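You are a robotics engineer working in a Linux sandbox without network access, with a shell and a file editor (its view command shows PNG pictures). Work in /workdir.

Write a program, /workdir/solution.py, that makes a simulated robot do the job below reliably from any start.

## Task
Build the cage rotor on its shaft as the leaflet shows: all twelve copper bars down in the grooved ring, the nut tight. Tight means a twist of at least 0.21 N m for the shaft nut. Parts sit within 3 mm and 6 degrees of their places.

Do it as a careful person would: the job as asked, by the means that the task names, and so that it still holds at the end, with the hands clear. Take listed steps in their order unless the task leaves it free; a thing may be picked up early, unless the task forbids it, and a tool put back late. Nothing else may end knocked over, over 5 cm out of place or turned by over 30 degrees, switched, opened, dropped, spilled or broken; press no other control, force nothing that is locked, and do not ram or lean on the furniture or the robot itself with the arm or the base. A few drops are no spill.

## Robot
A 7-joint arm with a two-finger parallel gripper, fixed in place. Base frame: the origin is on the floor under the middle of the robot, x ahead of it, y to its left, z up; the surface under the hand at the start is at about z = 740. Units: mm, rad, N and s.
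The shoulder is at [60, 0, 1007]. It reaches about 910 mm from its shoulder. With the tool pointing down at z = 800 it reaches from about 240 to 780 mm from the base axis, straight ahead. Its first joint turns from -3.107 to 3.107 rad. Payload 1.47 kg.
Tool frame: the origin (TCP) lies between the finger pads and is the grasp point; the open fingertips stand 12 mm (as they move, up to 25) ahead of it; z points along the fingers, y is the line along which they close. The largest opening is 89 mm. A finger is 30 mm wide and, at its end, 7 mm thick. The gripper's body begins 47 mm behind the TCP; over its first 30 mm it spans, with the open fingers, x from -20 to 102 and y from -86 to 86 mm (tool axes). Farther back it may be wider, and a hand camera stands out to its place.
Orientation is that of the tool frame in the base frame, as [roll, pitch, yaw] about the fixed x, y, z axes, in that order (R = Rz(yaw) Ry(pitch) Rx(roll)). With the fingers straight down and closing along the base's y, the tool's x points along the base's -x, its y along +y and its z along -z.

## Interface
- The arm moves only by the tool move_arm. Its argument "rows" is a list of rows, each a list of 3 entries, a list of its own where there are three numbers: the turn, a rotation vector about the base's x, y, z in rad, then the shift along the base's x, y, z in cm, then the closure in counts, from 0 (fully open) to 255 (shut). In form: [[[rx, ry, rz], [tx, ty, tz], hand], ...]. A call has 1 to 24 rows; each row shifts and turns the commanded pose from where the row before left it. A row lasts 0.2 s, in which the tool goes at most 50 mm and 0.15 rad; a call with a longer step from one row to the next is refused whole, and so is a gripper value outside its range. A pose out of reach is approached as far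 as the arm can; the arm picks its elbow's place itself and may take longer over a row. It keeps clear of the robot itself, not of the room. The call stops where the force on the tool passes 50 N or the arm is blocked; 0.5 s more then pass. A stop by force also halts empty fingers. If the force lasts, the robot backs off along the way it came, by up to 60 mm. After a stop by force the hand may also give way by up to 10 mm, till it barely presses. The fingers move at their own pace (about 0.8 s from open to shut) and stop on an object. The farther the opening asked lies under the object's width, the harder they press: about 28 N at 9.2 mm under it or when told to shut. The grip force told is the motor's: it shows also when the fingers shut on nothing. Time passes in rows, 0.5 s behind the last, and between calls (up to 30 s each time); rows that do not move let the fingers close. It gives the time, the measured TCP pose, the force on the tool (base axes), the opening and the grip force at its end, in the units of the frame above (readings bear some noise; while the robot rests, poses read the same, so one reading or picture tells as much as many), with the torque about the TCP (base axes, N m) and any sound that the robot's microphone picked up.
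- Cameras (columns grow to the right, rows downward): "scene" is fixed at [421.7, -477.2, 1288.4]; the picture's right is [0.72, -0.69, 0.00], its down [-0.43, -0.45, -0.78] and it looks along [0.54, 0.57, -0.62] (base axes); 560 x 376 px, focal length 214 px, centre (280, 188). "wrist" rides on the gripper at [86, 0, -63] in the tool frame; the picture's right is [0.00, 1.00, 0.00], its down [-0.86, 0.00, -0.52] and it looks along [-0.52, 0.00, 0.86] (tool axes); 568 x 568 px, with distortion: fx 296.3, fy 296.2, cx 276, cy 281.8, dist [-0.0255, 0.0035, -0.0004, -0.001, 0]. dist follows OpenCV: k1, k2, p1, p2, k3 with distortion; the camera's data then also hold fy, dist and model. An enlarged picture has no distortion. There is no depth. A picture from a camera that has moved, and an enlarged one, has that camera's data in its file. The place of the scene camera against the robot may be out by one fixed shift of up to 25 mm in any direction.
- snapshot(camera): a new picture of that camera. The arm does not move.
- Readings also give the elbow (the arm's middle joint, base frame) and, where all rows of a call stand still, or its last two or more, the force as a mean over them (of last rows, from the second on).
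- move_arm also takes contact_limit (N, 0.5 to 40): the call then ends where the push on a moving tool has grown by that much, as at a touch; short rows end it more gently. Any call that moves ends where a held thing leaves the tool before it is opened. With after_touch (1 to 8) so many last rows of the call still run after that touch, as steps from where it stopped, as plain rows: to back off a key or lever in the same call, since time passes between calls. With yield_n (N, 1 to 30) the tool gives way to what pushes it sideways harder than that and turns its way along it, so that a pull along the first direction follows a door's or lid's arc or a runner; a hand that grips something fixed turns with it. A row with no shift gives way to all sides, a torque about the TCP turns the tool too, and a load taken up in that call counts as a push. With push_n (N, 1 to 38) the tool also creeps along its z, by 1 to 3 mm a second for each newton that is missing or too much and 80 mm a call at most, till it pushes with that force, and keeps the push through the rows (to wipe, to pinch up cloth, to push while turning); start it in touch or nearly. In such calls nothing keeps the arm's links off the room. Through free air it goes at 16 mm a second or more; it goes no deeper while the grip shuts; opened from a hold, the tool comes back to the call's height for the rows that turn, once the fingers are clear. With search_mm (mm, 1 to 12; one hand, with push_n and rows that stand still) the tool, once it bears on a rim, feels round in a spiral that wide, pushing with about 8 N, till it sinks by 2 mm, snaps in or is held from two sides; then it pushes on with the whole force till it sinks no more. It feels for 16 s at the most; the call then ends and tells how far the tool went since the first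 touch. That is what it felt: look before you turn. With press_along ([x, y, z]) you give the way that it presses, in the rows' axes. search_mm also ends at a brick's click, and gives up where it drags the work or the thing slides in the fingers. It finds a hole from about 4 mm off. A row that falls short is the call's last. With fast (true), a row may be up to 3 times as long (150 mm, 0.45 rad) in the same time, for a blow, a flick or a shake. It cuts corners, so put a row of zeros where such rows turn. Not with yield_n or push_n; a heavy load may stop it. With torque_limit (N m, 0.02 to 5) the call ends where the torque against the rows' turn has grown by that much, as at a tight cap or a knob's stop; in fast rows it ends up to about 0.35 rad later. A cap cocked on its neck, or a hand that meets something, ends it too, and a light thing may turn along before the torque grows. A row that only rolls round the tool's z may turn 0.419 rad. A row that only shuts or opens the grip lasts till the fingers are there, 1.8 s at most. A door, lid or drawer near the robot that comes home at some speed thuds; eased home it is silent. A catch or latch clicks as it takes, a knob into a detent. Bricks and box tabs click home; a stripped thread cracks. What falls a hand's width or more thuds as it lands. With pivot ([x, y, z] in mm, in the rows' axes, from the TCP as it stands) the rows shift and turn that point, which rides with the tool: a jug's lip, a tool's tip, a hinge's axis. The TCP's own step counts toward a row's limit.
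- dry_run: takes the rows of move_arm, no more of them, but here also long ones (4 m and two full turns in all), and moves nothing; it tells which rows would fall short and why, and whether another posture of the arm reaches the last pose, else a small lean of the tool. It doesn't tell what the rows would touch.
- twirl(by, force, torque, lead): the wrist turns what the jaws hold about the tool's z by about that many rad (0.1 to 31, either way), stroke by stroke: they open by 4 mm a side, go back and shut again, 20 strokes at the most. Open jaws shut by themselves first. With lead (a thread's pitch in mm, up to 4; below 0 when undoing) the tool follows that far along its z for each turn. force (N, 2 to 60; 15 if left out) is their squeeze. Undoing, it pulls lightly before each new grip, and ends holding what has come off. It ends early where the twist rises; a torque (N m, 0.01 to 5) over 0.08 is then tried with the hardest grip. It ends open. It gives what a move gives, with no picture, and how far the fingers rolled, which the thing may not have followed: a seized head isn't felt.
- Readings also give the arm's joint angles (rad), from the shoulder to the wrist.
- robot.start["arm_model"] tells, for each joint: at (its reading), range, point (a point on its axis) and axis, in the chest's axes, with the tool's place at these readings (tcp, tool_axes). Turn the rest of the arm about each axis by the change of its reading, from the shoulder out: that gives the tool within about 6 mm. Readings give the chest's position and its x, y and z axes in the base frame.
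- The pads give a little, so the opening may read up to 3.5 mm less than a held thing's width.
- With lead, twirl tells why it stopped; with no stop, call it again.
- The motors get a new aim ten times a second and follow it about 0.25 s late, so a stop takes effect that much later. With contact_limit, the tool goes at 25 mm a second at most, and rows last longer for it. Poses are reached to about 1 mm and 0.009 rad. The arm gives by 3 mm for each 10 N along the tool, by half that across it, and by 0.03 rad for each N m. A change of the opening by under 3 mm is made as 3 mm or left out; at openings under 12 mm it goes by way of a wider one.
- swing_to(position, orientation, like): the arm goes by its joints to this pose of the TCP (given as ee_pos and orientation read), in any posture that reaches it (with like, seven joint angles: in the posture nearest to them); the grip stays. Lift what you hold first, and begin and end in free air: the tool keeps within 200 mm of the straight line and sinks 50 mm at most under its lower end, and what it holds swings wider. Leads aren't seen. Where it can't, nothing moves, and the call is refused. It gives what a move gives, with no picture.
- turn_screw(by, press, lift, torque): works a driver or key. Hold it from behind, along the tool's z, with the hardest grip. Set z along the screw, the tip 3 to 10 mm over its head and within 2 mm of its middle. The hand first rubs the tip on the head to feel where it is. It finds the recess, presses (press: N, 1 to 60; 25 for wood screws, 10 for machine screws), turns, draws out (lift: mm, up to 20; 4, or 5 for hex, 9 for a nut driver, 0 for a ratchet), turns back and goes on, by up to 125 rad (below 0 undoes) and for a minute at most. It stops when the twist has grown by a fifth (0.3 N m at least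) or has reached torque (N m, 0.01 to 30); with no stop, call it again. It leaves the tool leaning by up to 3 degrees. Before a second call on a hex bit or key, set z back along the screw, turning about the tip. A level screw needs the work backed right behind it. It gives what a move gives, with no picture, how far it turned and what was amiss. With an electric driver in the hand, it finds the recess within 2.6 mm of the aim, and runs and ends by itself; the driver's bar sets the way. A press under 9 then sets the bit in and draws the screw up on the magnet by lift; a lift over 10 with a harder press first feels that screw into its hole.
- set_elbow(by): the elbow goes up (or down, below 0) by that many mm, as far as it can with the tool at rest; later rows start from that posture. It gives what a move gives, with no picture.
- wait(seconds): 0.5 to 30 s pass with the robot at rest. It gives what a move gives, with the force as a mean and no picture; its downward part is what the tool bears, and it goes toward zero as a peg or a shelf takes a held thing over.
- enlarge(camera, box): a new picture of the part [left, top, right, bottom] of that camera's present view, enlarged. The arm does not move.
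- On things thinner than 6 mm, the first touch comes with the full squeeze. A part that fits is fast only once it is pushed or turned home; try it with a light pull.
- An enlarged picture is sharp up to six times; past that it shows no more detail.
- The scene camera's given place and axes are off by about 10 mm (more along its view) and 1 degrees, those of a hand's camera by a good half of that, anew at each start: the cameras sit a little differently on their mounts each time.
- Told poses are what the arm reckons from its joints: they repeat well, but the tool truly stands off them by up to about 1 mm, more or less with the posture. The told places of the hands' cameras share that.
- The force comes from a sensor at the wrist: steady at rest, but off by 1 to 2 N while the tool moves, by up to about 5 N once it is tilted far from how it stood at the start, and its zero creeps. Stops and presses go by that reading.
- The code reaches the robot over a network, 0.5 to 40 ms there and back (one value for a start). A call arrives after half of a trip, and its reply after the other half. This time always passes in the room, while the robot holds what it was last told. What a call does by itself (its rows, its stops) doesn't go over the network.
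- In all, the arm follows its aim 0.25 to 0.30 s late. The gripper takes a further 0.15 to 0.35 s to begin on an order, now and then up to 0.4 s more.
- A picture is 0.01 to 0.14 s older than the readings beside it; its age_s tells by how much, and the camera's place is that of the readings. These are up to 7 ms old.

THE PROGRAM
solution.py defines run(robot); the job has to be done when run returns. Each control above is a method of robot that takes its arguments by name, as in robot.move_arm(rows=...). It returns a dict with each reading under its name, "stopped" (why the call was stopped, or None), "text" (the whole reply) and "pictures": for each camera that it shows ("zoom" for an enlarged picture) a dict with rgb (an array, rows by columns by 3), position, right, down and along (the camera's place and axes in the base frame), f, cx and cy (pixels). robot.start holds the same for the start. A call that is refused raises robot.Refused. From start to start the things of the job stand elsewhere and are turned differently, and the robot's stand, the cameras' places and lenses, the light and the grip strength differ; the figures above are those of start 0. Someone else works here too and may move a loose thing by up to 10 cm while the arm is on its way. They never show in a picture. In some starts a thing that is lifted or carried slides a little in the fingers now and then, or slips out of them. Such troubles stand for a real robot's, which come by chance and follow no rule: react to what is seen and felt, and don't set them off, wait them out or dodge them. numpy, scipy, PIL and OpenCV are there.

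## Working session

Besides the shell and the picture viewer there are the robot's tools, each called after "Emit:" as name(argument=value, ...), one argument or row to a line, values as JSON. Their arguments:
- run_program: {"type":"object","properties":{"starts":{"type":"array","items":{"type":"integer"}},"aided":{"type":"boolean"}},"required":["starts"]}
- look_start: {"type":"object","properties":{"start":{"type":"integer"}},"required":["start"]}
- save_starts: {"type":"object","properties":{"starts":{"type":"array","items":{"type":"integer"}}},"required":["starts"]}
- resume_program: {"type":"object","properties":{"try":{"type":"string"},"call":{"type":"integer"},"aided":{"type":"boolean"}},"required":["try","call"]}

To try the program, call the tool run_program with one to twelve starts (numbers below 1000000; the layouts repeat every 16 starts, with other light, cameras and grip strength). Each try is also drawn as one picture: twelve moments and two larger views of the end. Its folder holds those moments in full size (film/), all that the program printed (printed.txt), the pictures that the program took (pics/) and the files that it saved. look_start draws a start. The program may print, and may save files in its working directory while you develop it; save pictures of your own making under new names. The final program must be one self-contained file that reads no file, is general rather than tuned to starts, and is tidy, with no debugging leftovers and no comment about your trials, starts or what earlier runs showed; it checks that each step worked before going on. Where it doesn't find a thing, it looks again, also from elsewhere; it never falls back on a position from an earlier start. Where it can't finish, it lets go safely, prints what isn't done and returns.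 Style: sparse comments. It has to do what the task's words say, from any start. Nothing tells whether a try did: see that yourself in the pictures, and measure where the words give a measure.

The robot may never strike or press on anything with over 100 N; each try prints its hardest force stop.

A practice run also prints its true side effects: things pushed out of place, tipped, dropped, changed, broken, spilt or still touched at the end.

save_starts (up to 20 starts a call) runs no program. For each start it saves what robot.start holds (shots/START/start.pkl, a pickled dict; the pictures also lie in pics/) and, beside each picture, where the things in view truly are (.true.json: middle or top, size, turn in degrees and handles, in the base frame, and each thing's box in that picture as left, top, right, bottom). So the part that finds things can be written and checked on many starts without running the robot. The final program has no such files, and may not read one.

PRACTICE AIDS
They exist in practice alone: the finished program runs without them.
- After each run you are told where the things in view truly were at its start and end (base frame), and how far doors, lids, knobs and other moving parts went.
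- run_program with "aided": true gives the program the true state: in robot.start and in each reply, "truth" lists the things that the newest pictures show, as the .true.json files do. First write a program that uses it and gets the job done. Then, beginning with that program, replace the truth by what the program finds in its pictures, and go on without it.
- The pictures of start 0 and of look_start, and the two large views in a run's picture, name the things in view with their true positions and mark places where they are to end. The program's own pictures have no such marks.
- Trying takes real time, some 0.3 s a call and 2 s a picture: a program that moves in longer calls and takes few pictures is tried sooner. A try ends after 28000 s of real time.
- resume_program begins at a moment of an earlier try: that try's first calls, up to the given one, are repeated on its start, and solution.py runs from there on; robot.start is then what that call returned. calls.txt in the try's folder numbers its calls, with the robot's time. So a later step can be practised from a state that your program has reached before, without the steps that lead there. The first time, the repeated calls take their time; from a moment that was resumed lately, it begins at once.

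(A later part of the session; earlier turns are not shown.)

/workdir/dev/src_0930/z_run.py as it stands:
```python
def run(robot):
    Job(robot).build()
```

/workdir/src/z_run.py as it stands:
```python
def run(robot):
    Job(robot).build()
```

View /workdir/v/a.png

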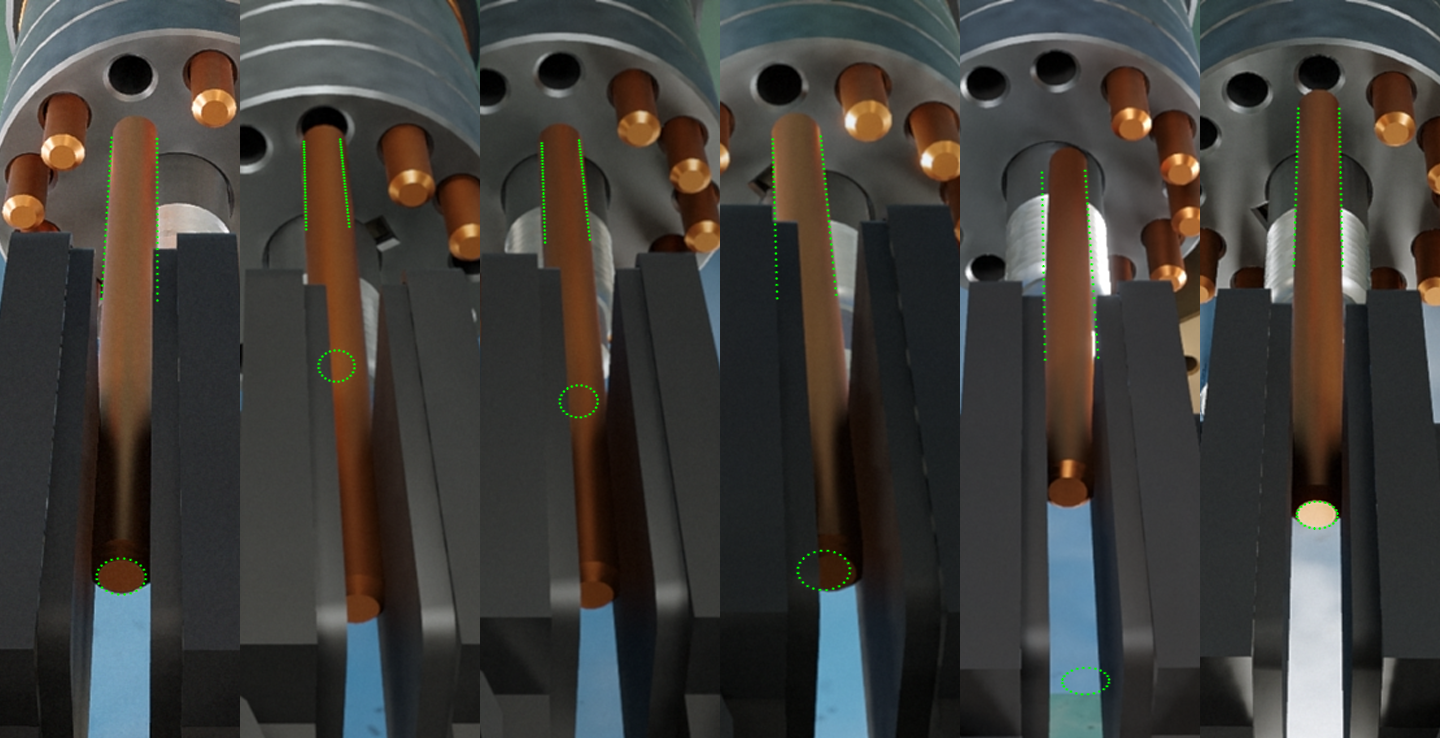

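```bash
cd /workdir && wc -l src/*.py && cat build.py && ls dev runs
```

```text
  141 src/a_head.py
  104 src/b_view.py
  456 src/c_find.py
  135 src/d_arm.py
   99 src/e_room.py
  353 src/f_job.py
  277 src/g_build.py
    2 src/z_run.py
 1567 total
import sys, glob, re
final = '--final' in sys.argv
files = sorted(glob.glob('/workdir/src/[a-y]_*.py'))
extra = [a for a in sys.argv[1:] if a.endswith('.py')]
text = ''.join(open(f).read() for f in files + (extra or ['/workdir/src/z_run.py']))
if final:
    text = ''.join(l for l in text.splitlines(True) if not l.rstrip().endswith('#D'))
open('/workdir/solution.py', 'w').write(text)
if not final: open('/workdir/dev/sol.py', 'w').write(text)
compile(text, 'solution.py', 'exec')
dev:
_r.py
b.py
b2.py
base0.py
ed.py
f_job_v2.txt
g1.py
g2.py
g3.py
g4.py
geo0.py
he0.npy
k.py
m.py
o1.py
off.py
r.py
resume.py
s.py
sol.py
src_0930
t1.py
t2.py
t3.py
t4.py
t5.py

runs:
002_start0
003_start0
004_start0
005_start0
005_start12
005_start4
005_start9
006_start0
007_start0
008_start0
009_start0
010_start1
010_start11
010_start2
011_start10
011_start12
011_start13
011_start14
011_start15
011_start3
011_start4
011_start5
011_start6
011_start7
011_start8
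011_start9
012_start8
```

```bash
cd /workdir && cat src/a_head.py src/b_view.py
```

```text
"""Builds a cage rotor: grooved ring, four packs, twelve bars, drilled ring, collar, nut.

Units are mm, rad and N, in the robot's base frame. A frame is a 4x4 matrix; a stance
of the tool is [x, y, z, yaw, lean x, lean y], where yaw points toward the hand camera.
"""
import itertools
from dataclasses import dataclass

import cv2
import numpy as np
from scipy.spatial.transform import Rotation

X, Y, Z = np.eye(3)
TABLE = 740.0
SHOULDER = np.array([60.0, 0.0, 1007.0])

# The fixture, as heights over the floor.
PLATE_TOP, CHUCK_TOP, SHOULDER_TOP = TABLE + 12, TABLE + 44, TABLE + 54
STACK_TOP, THREAD_TOP, SHAFT_TOP = TABLE + 110, TABLE + 141, TABLE + 151
BAR_SEAT, NUT_START = TABLE + 48, TABLE + 135
HOLE_CIRCLE, THREAD_PITCH = 22.5, 1.5
HOLE_ANGLES = np.arange(12) * np.pi / 6

RACK_TOP, BAR_IN_RACK = TABLE + 30, TABLE + 6
RACK_HALF = (98.0, 36.0)
RACK_HOLES = np.array([[32 * (i - 2.5), y, 0] for y in (-22, 22) for i in range(6)])


@dataclass(frozen=True)
class Kind:
    name: str
    radius: float
    height: float
    bore: float = 0.0
    hole: float = 0.0
    copper: bool = False


GROOVED = Kind('grooved ring', 29, 10, 16, copper=True)
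PACK = Kind('lamination pack', 29, 14, 8.2, hole=3.3)
BAR = Kind('copper bar', 3, 74, copper=True)
DRILLED = Kind('drilled ring', 29, 10, 16, hole=3.5, copper=True)
COLLAR = Kind('spacer collar', 13, 16, 8.25)
NUT = Kind('shaft nut', 14.5, 12, 8.2)


class Failed(Exception):
    """A step didn't work."""


def log(*words):  #D
    with open('log.txt', 'a') as file:  #D
        with np.printoptions(precision=2, suppress=True, linewidth=200):  #D
            print(*[round(float(w), 3) if isinstance(w, (float, np.floating)) else w for w in words], file=file)  #D
#D
#D
# ---------------------------------------------------------------- geometry

def norm(v):
    return float(np.linalg.norm(v))


def wrap(angle, period=2 * np.pi):
    return (angle + period / 2) % period - period / 2


def heading(angle):
    return np.array([np.cos(angle), np.sin(angle), 0.0])


def bearing(v):
    return float(np.arctan2(v[1], v[0]))


def rotation(vector):
    return Rotation.from_rotvec(vector).as_matrix()


def turn_of(matrix):
    return Rotation.from_matrix(matrix).as_rotvec()


def swing(a, b):
    """The shortest turn from direction a to direction b."""
    axis = np.cross(a, b)
    return axis / max(norm(axis), 1e-12) * np.arctan2(norm(axis), a @ b)


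def frame(position, axes=np.eye(3)):
    result = np.eye(4)
    result[:3, :3], result[:3, 3] = axes, position
    return result


def upright(position, yaw=0.0):
    return frame(position, rotation(yaw * Z))


def inverse(pose):
    return np.linalg.inv(pose)


def carry(pose, points):
    return np.asarray(points) @ pose[:3, :3].T + pose[:3, 3]


def nudged(pose, twist):
    """The pose shifted, and turned about its own origin, along the base's axes."""
    return frame(pose[:3, 3] + twist[:3], rotation(twist[3:]) @ pose[:3, :3])


def tilt_of(pose):
    return float(np.arccos(min(1.0, abs(pose[2, 2]))))


def azimuth(position):
    return bearing(position[:2] - SHOULDER[:2])


def stance(position, yaw, tilt=0.0):
    """A positive tilt raises the camera and points the fingers toward its side."""
    position = np.asarray(position, float)
    yaw = azimuth(position) + wrap(yaw - azimuth(position))
    return np.r_[position, yaw, tilt * np.sin(yaw), -tilt * np.cos(yaw)]


def frame_of(q):
    return frame(q[:3], rotation([q[4], q[5], 0]) @ rotation(q[3] * Z) @ np.diag([1.0, -1, -1]))


def stance_of(pose, near_yaw=None):
    lean = swing(-Z, pose[:3, 2])
    yaw = bearing(rotation(-lean) @ pose[:3, 0])
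    near_yaw = azimuth(pose[:3, 3]) if near_yaw is None else near_yaw
    return np.r_[pose[:3, 3], near_yaw + wrap(yaw - near_yaw), lean[:2]]


def shifted(q, by):
    return np.r_[q[:3] + by, q[3:]]


# ---------------------------------------------------------------- pictures

def told_frame(picture):
    u, _, v = np.linalg.svd(np.transpose([picture['right'], picture['down'], picture['along']]))
    return frame(picture['position'], u @ v)


def mounted(told, mount):
    return told @ frame(mount[:3], rotation(mount[3:]))


def sample(image, pixels):
    flat = np.asarray(pixels, np.float32).reshape(-1, 2)
    padded = np.vstack([flat, np.zeros((-len(flat) % 1024, 2), np.float32)]).reshape(-1, 1024, 2)
    values = cv2.remap(image, padded, None, cv2.INTER_LINEAR, borderMode=cv2.BORDER_REPLICATE)
    return values.reshape(-1, *image.shape[2:])[:len(flat)].reshape(*pixels.shape[:-1], *image.shape[2:])


def edge_field(tones):
    """Edge directions as double-angle vectors, whose length saturates for clear edges."""
    gx = cv2.Sobel(tones, cv2.CV_32F, 1, 0, scale=1 / 8)
    gy = cv2.Sobel(tones, cv2.CV_32F, 0, 1, scale=1 / 8)
    xx, yy, xy = (gx * gx).sum(2), (gy * gy).sum(2), (gx * gy).sum(2)
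    floor = max(0.15 ** 2, 6 * float(np.median(xx + yy)))
    return np.dstack([xx - yy, 2 * xy]) / (xx + yy + floor)[..., None], np.sqrt(floor)


class View:
    """One picture with its camera; mount is the shared correction of the camera's pose."""

    def __init__(self, picture, mount):
        self.rgb = np.asarray(picture['rgb'], np.float32)
        self.f, self.centre = picture['f'], np.array([picture['cx'], picture['cy']])
        self.told, self.mount = told_frame(picture), mount
        self.tones = cv2.GaussianBlur(np.sqrt(self.rgb + 4), (0, 0), 0.8)
        self.field, self.grain = edge_field(self.tones)

    @property
    def pose(self):
        return mounted(self.told, self.mount)

    @property
    def eye(self):
        return self.pose[:3, 3]

    def project(self, points):
        seen = carry(inverse(self.pose), points)
        return seen[..., :2] / np.maximum(seen[..., 2:], 1) * self.f + self.centre

    def inside(self, pixels, border=3):
        return ((pixels > border) & (pixels < np.array(self.rgb.shape[1::-1]) - 1 - border)).all(-1)

    def scale(self, point):
        """Pixels to the millimetre."""
        return self.f / max(carry(inverse(self.pose), point)[2], 20)

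    def on_plane(self, pixels, z):
        rays = np.c_[(np.reshape(pixels, (-1, 2)) - self.centre) / self.f, np.ones(np.size(pixels) // 2)]
        rays = rays @ self.pose[:3, :3].T
        return self.eye + rays * ((z - self.eye[2]) / np.minimum(rays[:, 2], -0.3))[:, None]

    def colour(self, points):
        return sample(self.rgb, self.project(points))

    def plan(self, z):
        """The picture laid on the plane z, one pixel to the mm, with its validity and origin."""
        rows, columns = self.rgb.shape[:2]
        corners = self.on_plane([[0, 0], [columns, 0], [0, rows], [columns, rows]], z)[:, :2]
        low = np.maximum(corners.min(0), [120, -800]).astype(int)
        high = np.maximum(np.minimum(corners.max(0), [1080, 620]).astype(int), low + 80)
        x, y = np.meshgrid(np.arange(low[0], high[0]), np.arange(low[1], high[1]))
        pixels = self.project(np.dstack([x, y, np.full(x.shape, z)]))
        blur = 0.4 * self.scale(np.r_[(low + high) / 2, z])
        return sample(cv2.GaussianBlur(self.rgb, (0, 0), blur), pixels), self.inside(pixels), low

    def normals(self, points, tangents):
        pixels = self.project(points)
        along = self.project(points + 0.01 * tangents) - pixels
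        along /= np.maximum(np.linalg.norm(along, axis=-1, keepdims=True), 1e-12)
        return pixels, along[..., ::-1] * [-1, 1]

    def agreement(self, points, tangents, field=None):
        """How clearly an edge of the expected direction runs through each point."""
        pixels, normal = self.normals(points, tangents)
        found = sample(self.field if field is None else field, pixels)
        nx, ny = normal[..., 0], normal[..., 1]
        return (found[..., 0] * (nx * nx - ny * ny) + found[..., 1] * 2 * nx * ny) * self.inside(pixels)

    def edge_offsets(self, points, tangents, spread):
        """For each point: pixels per mm of its motion, pixels to the edge nearby, and a weight."""
        pixels, normal = self.normals(points, tangents)
        steps = np.linspace(-2.5 * spread - 1, 2.5 * spread + 1, int(min(61, 10 * spread + 9)))
        line = pixels[:, None] + normal[:, None] * steps[:, None]
        side = max(0.7, spread / 12) * normal[:, None]
        strength = np.linalg.norm(sample(self.tones, line + side) - sample(self.tones, line - side), axis=2)
        pull = strength ** 3 * np.exp(-steps ** 2 / (2 * spread ** 2)) + 1e-12
        offset = (pull * steps).sum(1) / pull.sum(1)
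        strength = (pull * strength).sum(1) / pull.sum(1)
        weight = self.inside(pixels) * strength ** 2 / (strength ** 2 + (4 * self.grain) ** 2)
        slope = np.stack([((self.project(points + 0.01 * axis) - pixels) * normal).sum(1) / 0.01
                          for axis in (X, Y, Z)], axis=1)
        return slope, offset, weight / (1 + (offset / spread) ** 2)
```

```bash
cd /workdir && cat src/c_find.py
```

```text
# ---------------------------------------------------------------- shapes
# A shape maps the eye's place, in the thing's own frame, to the curves seen from there.
# A curve is an array of points with their tangents.

def circle(radius, z, centre=(0, 0), count=48):
    a = (np.arange(count) + 0.5) * 2 * np.pi / count
    return np.c_[centre[0] + radius * np.cos(a), centre[1] + radius * np.sin(a), np.full(count, z),
                 -np.sin(a), np.cos(a), np.zeros(count)]


def line(a, b, count=16):
    a, b = np.array(a, float), np.array(b, float)
    return np.c_[np.linspace(a, b, count), np.tile((b - a) / norm(b - a), (count, 1))]


def rectangle(half_x, half_y, z):
    sides = [line([s * half_x, -0.85 * half_y, z], [s * half_x, 0.85 * half_y, z]) for s in (-1, 1)]
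    return np.vstack(sides + [line([-0.85 * half_x, s * half_y, z], [0.85 * half_x, s * half_y, z]) for s in (-1, 1)])


def flanks(radius, low, high, eye, centre=(0, 0), count=8):
    """The two lines that bound a cylinder as the eye sees it."""
    toward = eye[:2] - centre
    spread = np.arccos(min(1.0, radius / max(norm(toward), 1e-6)))
    feet = [np.r_[centre, 0] + radius * heading(bearing(toward) + s * spread) for s in (-1, 1)]
    return np.vstack([line(foot + low * Z, foot + high * Z, count) for foot in feet])


def facing(curve, eye):
    return curve[((eye - curve[:, :3])[:, :2] * curve[:, :2]).sum(1) > 0]


def unhidden(curve, eye, radius, low, high):
    """Drops the points that a cylinder on the z axis hides."""
    rays = curve[:, None, :3] + (eye - curve[:, None, :3]) * np.linspace(0.01, 0.9, 80)[:, None]
    within = (np.hypot(rays[..., 0], rays[..., 1]) < radius) & (rays[..., 2] > low) & (rays[..., 2] < high)
    return curve[~within.any(1)]


def part_shape(kind):
    """A ring about its middle; the keyway lies along x and the groove opens toward z."""
    def curves(eye):
        side = 1 if eye[2] > 0 else -1
        face = side * (kind.height / 2 - 0.8)
        found = [circle(kind.radius, face, count=72), circle(kind.bore, face)]
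        if kind.hole:
            found.append(np.vstack([circle(kind.hole, face, HOLE_CIRCLE * heading(a)[:2], 12) for a in HOLE_ANGLES]))
        if kind is GROOVED and side > 0:
            found += [circle(26.4, face), circle(18.6, face)]
        if norm(eye[:2]) > kind.radius + 0.25 * abs(eye[2]):
            found.append(np.vstack([facing(circle(kind.radius, -face), eye), flanks(kind.radius, -face, face, eye, count=4)]))
        return found
    return curves


def on_shaft(shape, pose):
    """The shape of a part at this pose, less what the shaft hides."""
    top = SHAFT_TOP - pose[2, 3]
    return lambda eye: [unhidden(curve, eye, 9.5, 0, top) for curve in shape(eye)]


def fixture_shape(eye):
    """About the foot of the shaft's axis, on the table."""
    lower = [circle(15.5, 52.9), circle(33, 42.6, count=72), rectangle(55, 65, 10.8)]
    for radius, low, high in ((10.5, 54, 141), (7, 141, 151), (32.5, 12, 42)):
        lower = [unhidden(curve, eye, radius, low, high) for curve in lower]
    return [circle(4.5, 151.1, count=32), circle(6, 149.6, count=32), *lower]


def key_shape(eye):
    """The key's outer edges and its foot, for a key along x."""
    edges = [line([10.3, y, 58], [10.3, y, 107], 24) for y in (-2, 2)]
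    return [unhidden(curve, eye, 8.3, 54, 141) for curve in edges]


def rack_shape(eye):
    """About the middle of its top."""
    holes = np.vstack([circle(4, 0, hole[:2], 10) for hole in RACK_HOLES])
    return [rectangle(*RACK_HALF, -0.7), holes]


def held_bar_shape(eye):
    """About its middle: the flanks under the fingers, and its top."""
    return [flanks(3, -35, 0, eye, count=30), circle(2, 37, count=24)]


def standing_bar_shape(length):
    """The top of a bar that stands out by that length."""
    return lambda eye: [flanks(3, 38 - length, 35, eye, count=20), circle(2, 37, count=24), circle(3, 36, count=32)]


# ---------------------------------------------------------------- fitting

SLIDE, SLIDE_TURN, MOVE, MOVE_TURN, ANY = [0, 1], [0, 1, 5], [0, 1, 2], [0, 1, 2, 5], [0, 1, 2, 3, 4, 5]


def curves_at(view, shape, pose):
    return [curve for curve in shape(carry(inverse(pose), view.eye)) if len(curve)]


def placed(curve, pose):
    return carry(pose, curve[:, :3]), curve[:, 3:] @ pose[:3, :3].T


def grid(*spans):
    """All twists with the given (index, reach, step) spans."""
    axes = [[0.0]] * 6
    for index, reach, step in spans:
        axes[index] = np.arange(-reach, reach + step / 2, step)
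    return np.array(list(itertools.product(*axes)))


def search(view, shape, pose, twists, blur):
    """The best of the poses that the twists give, judged on edges blurred by so many mm."""
    field = cv2.GaussianBlur(view.field, (0, 0), max(0.8, blur * view.scale(pose[:3, 3])))
    curves = curves_at(view, shape, pose)
    shares = np.concatenate([np.full(len(curve), 1 / len(curve)) for curve in curves])
    points, tangents = placed(np.vstack(curves), frame(np.zeros(3), pose[:3, :3]))
    scores = []
    for batch in np.array_split(twists, len(twists) // 500 + 1):
        turns = rotation(batch[:, 3:]).transpose(0, 2, 1)
        moved = points @ turns + (pose[:3, 3] + batch[:, :3])[:, None]
        scores.append(view.agreement(moved, tangents @ turns, field) @ shares)
    return nudged(pose, twists[np.concatenate(scores).argmax()])


def spreads(view, pose, start):
    """Search widths in pixels, from start mm down to about a pixel."""
    widest = max(1.5, start * view.scale(pose[:3, 3]))
    return np.r_[np.geomspace(widest, 1.3, 10), 1.3, 1.3]


def refine(view, shape, pose, free, start=1.0, axes=np.eye(3)):
    """Draws the shape onto the edges; free lists the shifts and turns, along axes, that may change."""
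    basis = np.kron(np.eye(2), axes)[:, free]
    damping = np.diag(np.array([0.05, 0.05, 0.05, 20, 20, 20])[free])
    for spread in spreads(view, pose, start):
        points, tangents = placed(np.vstack(curves_at(view, shape, pose)), pose)
        slope, offset, weight = view.edge_offsets(points, tangents, spread)
        rows = np.c_[slope, np.cross(points - pose[:3, 3], slope)] @ basis
        step = np.linalg.solve(rows.T * weight @ rows + damping, rows.T * weight @ offset)
        pose = nudged(pose, basis @ step * 1.3)
    return pose


def support(view, shape, pose):
    """For each curve, the share of it that runs along an edge."""
    shares = []
    for curve in curves_at(view, shape, pose):
        points, tangents = placed(curve, pose)
        pixels, normal = view.normals(points, tangents)
        slack = max(1.0, 0.25 * view.scale(pose[:3, 3]))
        double = np.c_[normal[:, 0] ** 2 - normal[:, 1] ** 2, 2 * normal[:, 0] * normal[:, 1]]
        near = [(sample(view.field, pixels + s * slack * normal) * double).sum(1) for s in (-1, 0, 1)]
        shares.append(np.mean((np.max(near, axis=0) > 0.45) & view.inside(pixels)))
    return np.array(shares)


def calibrate(views, fixture):
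    """Finds the fixture's pose and the camera's true seat on the hand from several views."""
    mount, sights = views[0].mount, []
    for view in views:
        pose = search(view, fixture_shape, fixture, grid((0, 30, 3), (1, 30, 3), (2, 24, 4)), 2.0)
        pose = search(view, fixture_shape, pose, grid((0, 3, 1), (1, 3, 1), (2, 6, 1.5)), 0.7)
        pose = refine(view, fixture_shape, pose, MOVE_TURN, 1.5)
        pose = refine(view, fixture_shape, pose, ANY, 0.6)
        log('sight', pose[:3, 3], support(view, fixture_shape, pose))  #D
        if support(view, fixture_shape, pose).mean() > 0.6:
            points, tangents = placed(np.vstack(curves_at(view, fixture_shape, pose)), pose)
            sights.append((view, carry(inverse(pose), points), *view.normals(points, tangents)))
    if len(sights) < 4:
        return None
    for _ in range(6):
        rows, errors = [], []
        for view, local, pixels, normal in sights:
            points, axes = carry(fixture, local), view.pose[:3, :3]
            now = view.project(points)
            slope = np.stack([((view.project(points + 0.01 * a) - now) * normal).sum(1) / 0.01 for a in (X, Y, Z)], 1)
            rows.append(np.c_[-slope @ axes, -np.cross(points - view.eye, slope) @ axes,
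                              slope[:, :2], np.cross(points - fixture[:3, 3], slope)[:, 2]])
            errors.append(((pixels - now) * normal).sum(1))
        step = np.linalg.lstsq(np.vstack(rows), np.concatenate(errors), rcond=None)[0]
        mount += step[:6]
        fixture = nudged(fixture, np.r_[step[6:8], 0, 0, 0, step[8]])
    log('mount', mount[:3], mount[3:] * 100, 'fixture', fixture[:3, 3], bearing(fixture[:, 0]), 'rms', [round(float(np.std(e)), 2) for e in errors])  #D
    return fixture if np.std(np.concatenate(errors)) < 3 else None


def key_bearing(views, fixture):
    """The direction in which the dark key stands out from the shaft."""
    def darkness(angle):
        pose, found = upright(fixture[:3, 3], angle), []
        for view in views:
            if heading(angle) @ (view.eye - fixture[:3, 3]) > 35:
                edges = np.mean([view.agreement(*placed(c, pose)).mean() for c in curves_at(view, key_shape, pose)])
                face = view.colour(placed(line([10.3, 0, 58], [10.3, 0, 107]), pose)[0])
                found.append(edges - np.median(face[:, 2]) / np.median(view.rgb[..., 2]))
        return np.mean(found) if found else -9
    angles = np.radians(np.arange(0, 360, 3.0))
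    best = angles[np.argmax([darkness(a) for a in angles])]
    log('key', np.sort([darkness(a) for a in angles])[::-1][:12])  #D
    angles = best + np.radians(np.arange(-3, 3.1, 0.5))
    return wrap(angles[np.argmax([darkness(a) for a in angles])])


# ---------------------------------------------------------------- finding

@dataclass(eq=False)
class Thing:
    kind: Kind
    pose: np.ndarray
    score: float = 0.0

    @property
    def place(self):
        return self.pose[:3, 3]


def redness(rgb):
    return (rgb[..., 0] - rgb[..., 2]) / (rgb[..., 0] + rgb[..., 2] + 20)


def coppery(rgb):
    return (redness(rgb) > 0.25) & (rgb[..., 1] < 0.64 * rgb[..., 0])


def round_places(view, z):
    """Places on the plane z where the picture shows a circle of a part's size."""
    plan, valid, origin = view.plan(z)
    field = edge_field(cv2.GaussianBlur(np.sqrt(plan + 4), (0, 0), 0.6))[0] * valid[..., None]
    y, x = np.mgrid[-33:34, -33:34]
    radius, double, places = np.hypot(x, y), 2 * np.arctan2(y, x), []
    for radii, kinds in (((28.7,), (PACK, DRILLED, GROOVED)), ((13.5, 8), (NUT, COLLAR))):
        ring = sum(np.exp(-(radius - r) ** 2 / 1.5) / r for r in radii)
        score = sum(cv2.filter2D(field[..., i].astype(np.float32), -1, (ring * wave(double) / ring.sum()).astype(np.float32))
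                    for i, wave in enumerate((np.cos, np.sin)))
        peaks = np.argwhere((score > 0.33) & (score == cv2.dilate(score, np.ones((25, 25)))))
        peaks = sorted(peaks, key=lambda peak: -score[tuple(peak)])[:10]
        places += [(np.r_[origin + peak[::-1], z], kinds) for peak in peaks]
    return places


def face_colour(view, kind, pose):
    side = np.sign(carry(inverse(pose), view.eye)[2])
    radius = {PACK: 15, DRILLED: 27.5, GROOVED: 22.5}.get(kind, (kind.radius + kind.bore) / 2)
    return np.median(view.colour(placed(circle(radius, side * kind.height / 2), pose)[0]), axis=0)


def judged(view, kind, pose, shape=None):
    """The part with a score for how well the picture bears it out."""
    shares = support(view, shape or part_shape(kind), pose)
    score = shares[:4 if kind is GROOVED else 3 if kind.hole else 2]
    if (redness(face_colour(view, kind, pose)) > 0.22) != kind.copper:
        score = score * 0.5
    return Thing(kind, pose, float(score.mean() + score.min()) / 2)


def keyway_marks(view, pose):
    """For each hole of a pack, how uneven its face is just outside the bore, where the keyway would be."""
    z = np.sign(carry(inverse(pose), view.eye)[2]) * PACK.height / 2
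    patch = np.array([[r, y, z] for r in np.arange(9.7, 11.8, 0.25) for y in np.arange(-2.5, 2.6, 0.25)])
    marks = []
    for angle in HOLE_ANGLES:
        tones = sample(view.tones, view.project(carry(pose @ upright([0, 0, 0], angle), patch)))
        marks.append(np.linalg.norm(tones - np.median(tones, axis=0), axis=1).mean())
    return np.log(marks / np.median(marks))


def fit_flat(view, kind, place, reach=2.0):
    """Fits a part that lies flat near the place."""
    shape, pose = part_shape(kind), upright(place)
    spans = [(0, reach, 1), (1, reach, 1)] + ([(5, np.pi / 12, np.pi / 60)] if kind.hole else [])
    pose = search(view, shape, pose, grid(*spans), 0.6)
    return judged(view, kind, refine(view, shape, pose, SLIDE_TURN if kind.hole else SLIDE, 0.7))


def level_axes(tool):
    """Upright axes whose y is the line along which the fingers close."""
    return rotation((bearing(tool[:, 1]) - np.pi / 2) * Z)


def fit_held_ring(view, kind, held):
    """Fits a ring that should be at that pose in the tool's frame; slides are assumed only as far as needed."""
    expected, axes = view.tool @ held, level_axes(view.tool)
    shape, best = on_shaft(part_shape(kind), expected), Thing(kind, expected, -1)
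    usual = ANY if kind.hole else ANY[:5] if kind is GROOVED else [1, 2]
    for more, spans in (([], []), ([4], [(2, 16, 1), (4, 0.5, 0.025)]), ([0, 4], [(0, 12, 1.5), (2, 15, 1.5), (4, 0.5, 0.05)])):
        pose = search(view, shape, expected, grid(*spans) @ np.kron(np.eye(2), axes).T, 0.7)
        for start in (1.0, 0.4):
            pose = refine(view, shape, pose, sorted({*usual, *more}), start, axes)
        shares = support(view, shape, pose)[:3]
        score = (shares.mean() + shares.min()) / 2
        if DEBUG: log('   held', more, shares, (inverse(view.tool) @ pose)[:3, 3] - held[:3, 3])  #D
        if score > best.score + 0.08:
            best = Thing(kind, pose, score)
        if best.score > 0.8:
            break
    return best


def fit_held_bar(view, held):
    """The end of the copper shows the line of sight to the foot; the top shows how the bar has swung."""
    pose = view.tool @ held
    heights, window = np.arange(-80, 15, 0.2), np.r_[np.ones(40), -np.ones(40)] / 40
    front = 3 * heading(bearing(carry(inverse(pose), view.eye))) + np.outer(heights, Z)
    contrast = np.convolve(np.clip(5 * redness(view.colour(carry(pose, front))) - 0.5, 0, 1), window, 'valid')
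    slide = heights[contrast.argmax() + 40] + 35.9
    foot, grip = carry(pose, np.outer([slide - 37, 27], Z))

    def swung(depth):
        end = foot + depth * (foot - view.eye) / norm(foot - view.eye)
        axes = rotation(swing(pose[:3, 2], grip - end)) @ pose[:3, :3]
        return frame(end + 37 * axes[:, 2], axes)

    def match(depth):
        curves = curves_at(view, held_bar_shape, swung(depth))
        return sum(view.agreement(*placed(curve, swung(depth)), field).mean() for curve in curves) - 0.004 * abs(depth)

    field = cv2.GaussianBlur(view.field, (0, 0), 0.2 * view.scale(grip))
    depth = max(np.arange(-45, 45, 0.4), key=match)
    if DEBUG: log('   slide', slide, 'depth', depth, contrast.max(), match(depth), match(0))  #D
    found = refine(view, lambda eye: held_bar_shape(eye)[:1], swung(depth), [1], 0.5, level_axes(view.tool))
    return Thing(BAR, found, contrast.max())


def fit_standing_bar(view, top, floor, twists, free):
    """Fits an upright bar whose top is near the given one."""
    pose = search(view, standing_bar_shape(10), upright(top - 37 * Z), twists, 0.3)
    shape = standing_bar_shape(max(6, pose[2, 3] + 37 - floor))
    pose = refine(view, shape, pose, free, 0.4, rotation(bearing(view.eye - top) * Z))
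    shares = support(view, shape, pose)
    copper = redness(np.median(view.colour(carry(pose, np.outer(np.linspace(28, 37, 10), Z))), axis=0)) > 0.2
    return Thing(BAR, pose, shares.mean() * (1 if copper else 0.5))


def fit_on_shaft(view, kind, seated, reach):
    """Fits a ring on the shaft, up to that far over its seat, where it may also lie askew."""
    play = kind.bore - 6 if reach > 5 else 0
    spans = [(2, reach / 2 + 1.5, 1 if play else 0.5), (0, play, max(1, play / 5)), (1, play, max(1, play / 5))]
    turns = [(5, np.pi / 12, np.pi / 45)] if kind.hole else []
    plain = on_shaft(part_shape(kind), seated)
    pose = search(view, lambda eye: plain(eye)[:2] if play else plain(eye), nudged(seated, np.r_[reach / 2 * Z, 0, 0, 0]),
                  grid(*spans, *([] if play else turns)), 1.0 if play else 0.5)
    shape = on_shaft(part_shape(kind), pose)
    if play:
        pose = refine(view, lambda eye: shape(eye)[:2], pose, [0, 1, 2, 3, 4], 2.0)
        pose = search(view, shape, pose, grid(*turns), 0.5)
    pose = refine(view, shape, pose, (ANY if kind.hole else ANY[:5]) if play else (MOVE_TURN if kind.hole else MOVE), 0.8)
    return judged(view, kind, pose, shape)


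def stands_in(views, hole):
    """Whether a bar stands in that hole of the rack."""
    marks = []
    for view in views:
        points = hole + np.outer(np.linspace(15, 48, 12), Z)
        if view.inside(view.project(points), 15).all():
            shifts = grid((0, 3, 1), (1, 3, 1))[:, :3]
            marks.append(max(coppery(view.colour(points + shift)).mean() for shift in shifts))
    if DEBUG: log('   stands', np.array(marks))  #D
    return bool(marks) and np.mean(marks) > 0.6


def flat_parts(view, level=TABLE):
    """The parts that lie flat on the level."""
    found = []
    for place, kinds in round_places(view, level + 12):
        pixel = view.project(place)
        fits = [fit_flat(view, kind, view.on_plane(pixel, level + kind.height - 0.8)[0] - (kind.height / 2 - 0.8) * Z, 1)
                for kind in kinds]
        if kinds[0] is NUT:
            fits = [max(fits, key=lambda fit: small_part_match(view, fit))]
        found.append(max(fits, key=lambda fit: fit.score))
        if DEBUG: log('   cand', place, [(f.kind.name[:5], round(f.score, 2), face_colour(view, f.kind, f.pose).round()) for f in fits])  #D
    return distinct([thing for thing in found if thing.score > 0.6])


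def small_part_match(view, thing):
    """Tells the nut from the collar, by their sizes and the bright face of the nut."""
    shape = part_shape(thing.kind)
    edges = np.mean([view.agreement(*placed(c, thing.pose)).mean() for c in curves_at(view, shape, thing.pose)[:2]])
    around = np.median(view.colour(placed(circle(24, -thing.kind.height / 2), thing.pose)[0]), axis=0)
    shine = np.log((face_colour(view, thing.kind, thing.pose)[1] + 5) / (0.6 * around[1] + 5))
    return edges + 0.3 * np.clip(shine, -1, 1) * (1 if thing.kind is NUT else -1)


def distinct(things):
    kept = []
    for thing in sorted(things, key=lambda t: -t.score - t.kind.radius / 50):
        if all(norm((thing.place - other.place)[:2]) > 0.8 * (thing.kind.radius + other.kind.radius) for other in kept):
            kept.append(thing)
    return kept


def patches(mask, origin, least, most):
    """Middle and direction of the long side of each patch of a fitting area."""
    mask = cv2.morphologyEx(mask.astype(np.uint8), cv2.MORPH_CLOSE, np.ones((5, 5)))
    mask = cv2.morphologyEx(mask, cv2.MORPH_OPEN, np.ones((9, 9)))
    for contour in cv2.findContours(mask, cv2.RETR_EXTERNAL, cv2.CHAIN_APPROX_SIMPLE)[0]:
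        middle, (width, height), angle = cv2.minAreaRect(contour)
        if least < width * height < most:
            yield origin + middle, np.radians(angle + (90 if height > width else 0))


def best_of(view, shape, guesses, twists, least):
    found = []
    for pose in guesses:
        pose = search(view, shape, pose, twists, 2.0)
        pose = refine(view, shape, refine(view, shape, pose, SLIDE_TURN, 2.5), MOVE_TURN, 1.0)
        found.append((support(view, shape, pose).mean(), pose))
        if DEBUG: log('   patch', pose[:3, 3], bearing(pose[:, 0]), support(view, shape, pose))  #D
    return [entry for entry in found if entry[0] > least]


def fixtures_in(view):
    plan, valid, origin = view.plan(PLATE_TOP)
    red, green, blue = plan.transpose(2, 0, 1)
    mask = valid & (green > 1.12 * red + 2) & (green > 1.02 * blue)
    guesses = [upright(np.r_[middle, TABLE], angle + turn)
               for middle, angle in patches(mask, origin, 8000, 24000) for turn in (0, np.pi / 2)]
    return best_of(view, fixture_shape, guesses, grid((0, 15, 3), (1, 15, 3), (5, 0.1, 0.05)), 0.6)


def racks_in(view):
    plan, valid, origin = view.plan(RACK_TOP)
    mask = valid & (redness(plan) > 0.15) & (plan[..., 1] > 0.6 * plan[..., 0])
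    guesses = [upright(np.r_[middle, RACK_TOP], angle) for middle, angle in patches(mask, origin, 9000, 32000)]
    return best_of(view, rack_shape, guesses, grid((0, 21, 3), (1, 21, 3), (5, 0.2, 0.04)), 0.5)


def leaflet_in(views, shaft):
    """The frame at the middle of the leaflet's foot, x pointing into it, and half its width."""
    size = np.array([460, 1000])
    origin = shaft[:2] + [60, -500]
    x, y = np.meshgrid(np.arange(0, size[0], 2.0), np.arange(0, size[1], 2.0))
    points = np.dstack([x + origin[0], y + origin[1], np.full(x.shape, TABLE)])
    paper = np.full(x.shape, np.nan)
    for view in views:
        pixels = view.project(points)
        seen = view.inside(pixels) & (pixels[..., 1] < view.centre[1])
        paper = np.fmin(paper, np.where(seen, redness(sample(view.rgb, pixels)) > -0.08, np.nan))
    paper = np.nan_to_num(paper, nan=0.5).astype(np.float32)
    along, best = np.arange(-480, 480, 4.0), (0, None)
    for angle, depth in itertools.product(np.arange(-0.4, 0.41, 0.02), np.arange(120, 360, 4.0)):
        foot = shaft[:2] + [depth, 0] + along[:, None] * heading(angle + np.pi / 2)[:2]
        behind, before = (sample(paper, (foot + d * heading(angle)[:2] - origin) / 2) for d in (5, -5))
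        runs = np.convolve(behind - before, np.ones(85) / 85, 'same')
        if runs.max() > best[0]:
            best = runs.max(), upright(np.r_[foot[runs.argmax()], TABLE], angle)
    log('leaflet', best[0], best[1][:3, 3], bearing(best[1][:, 0]))  #D
    return best[1] if best[0] > 0.5 else None


DEBUG = False  #D
#D
#D
```

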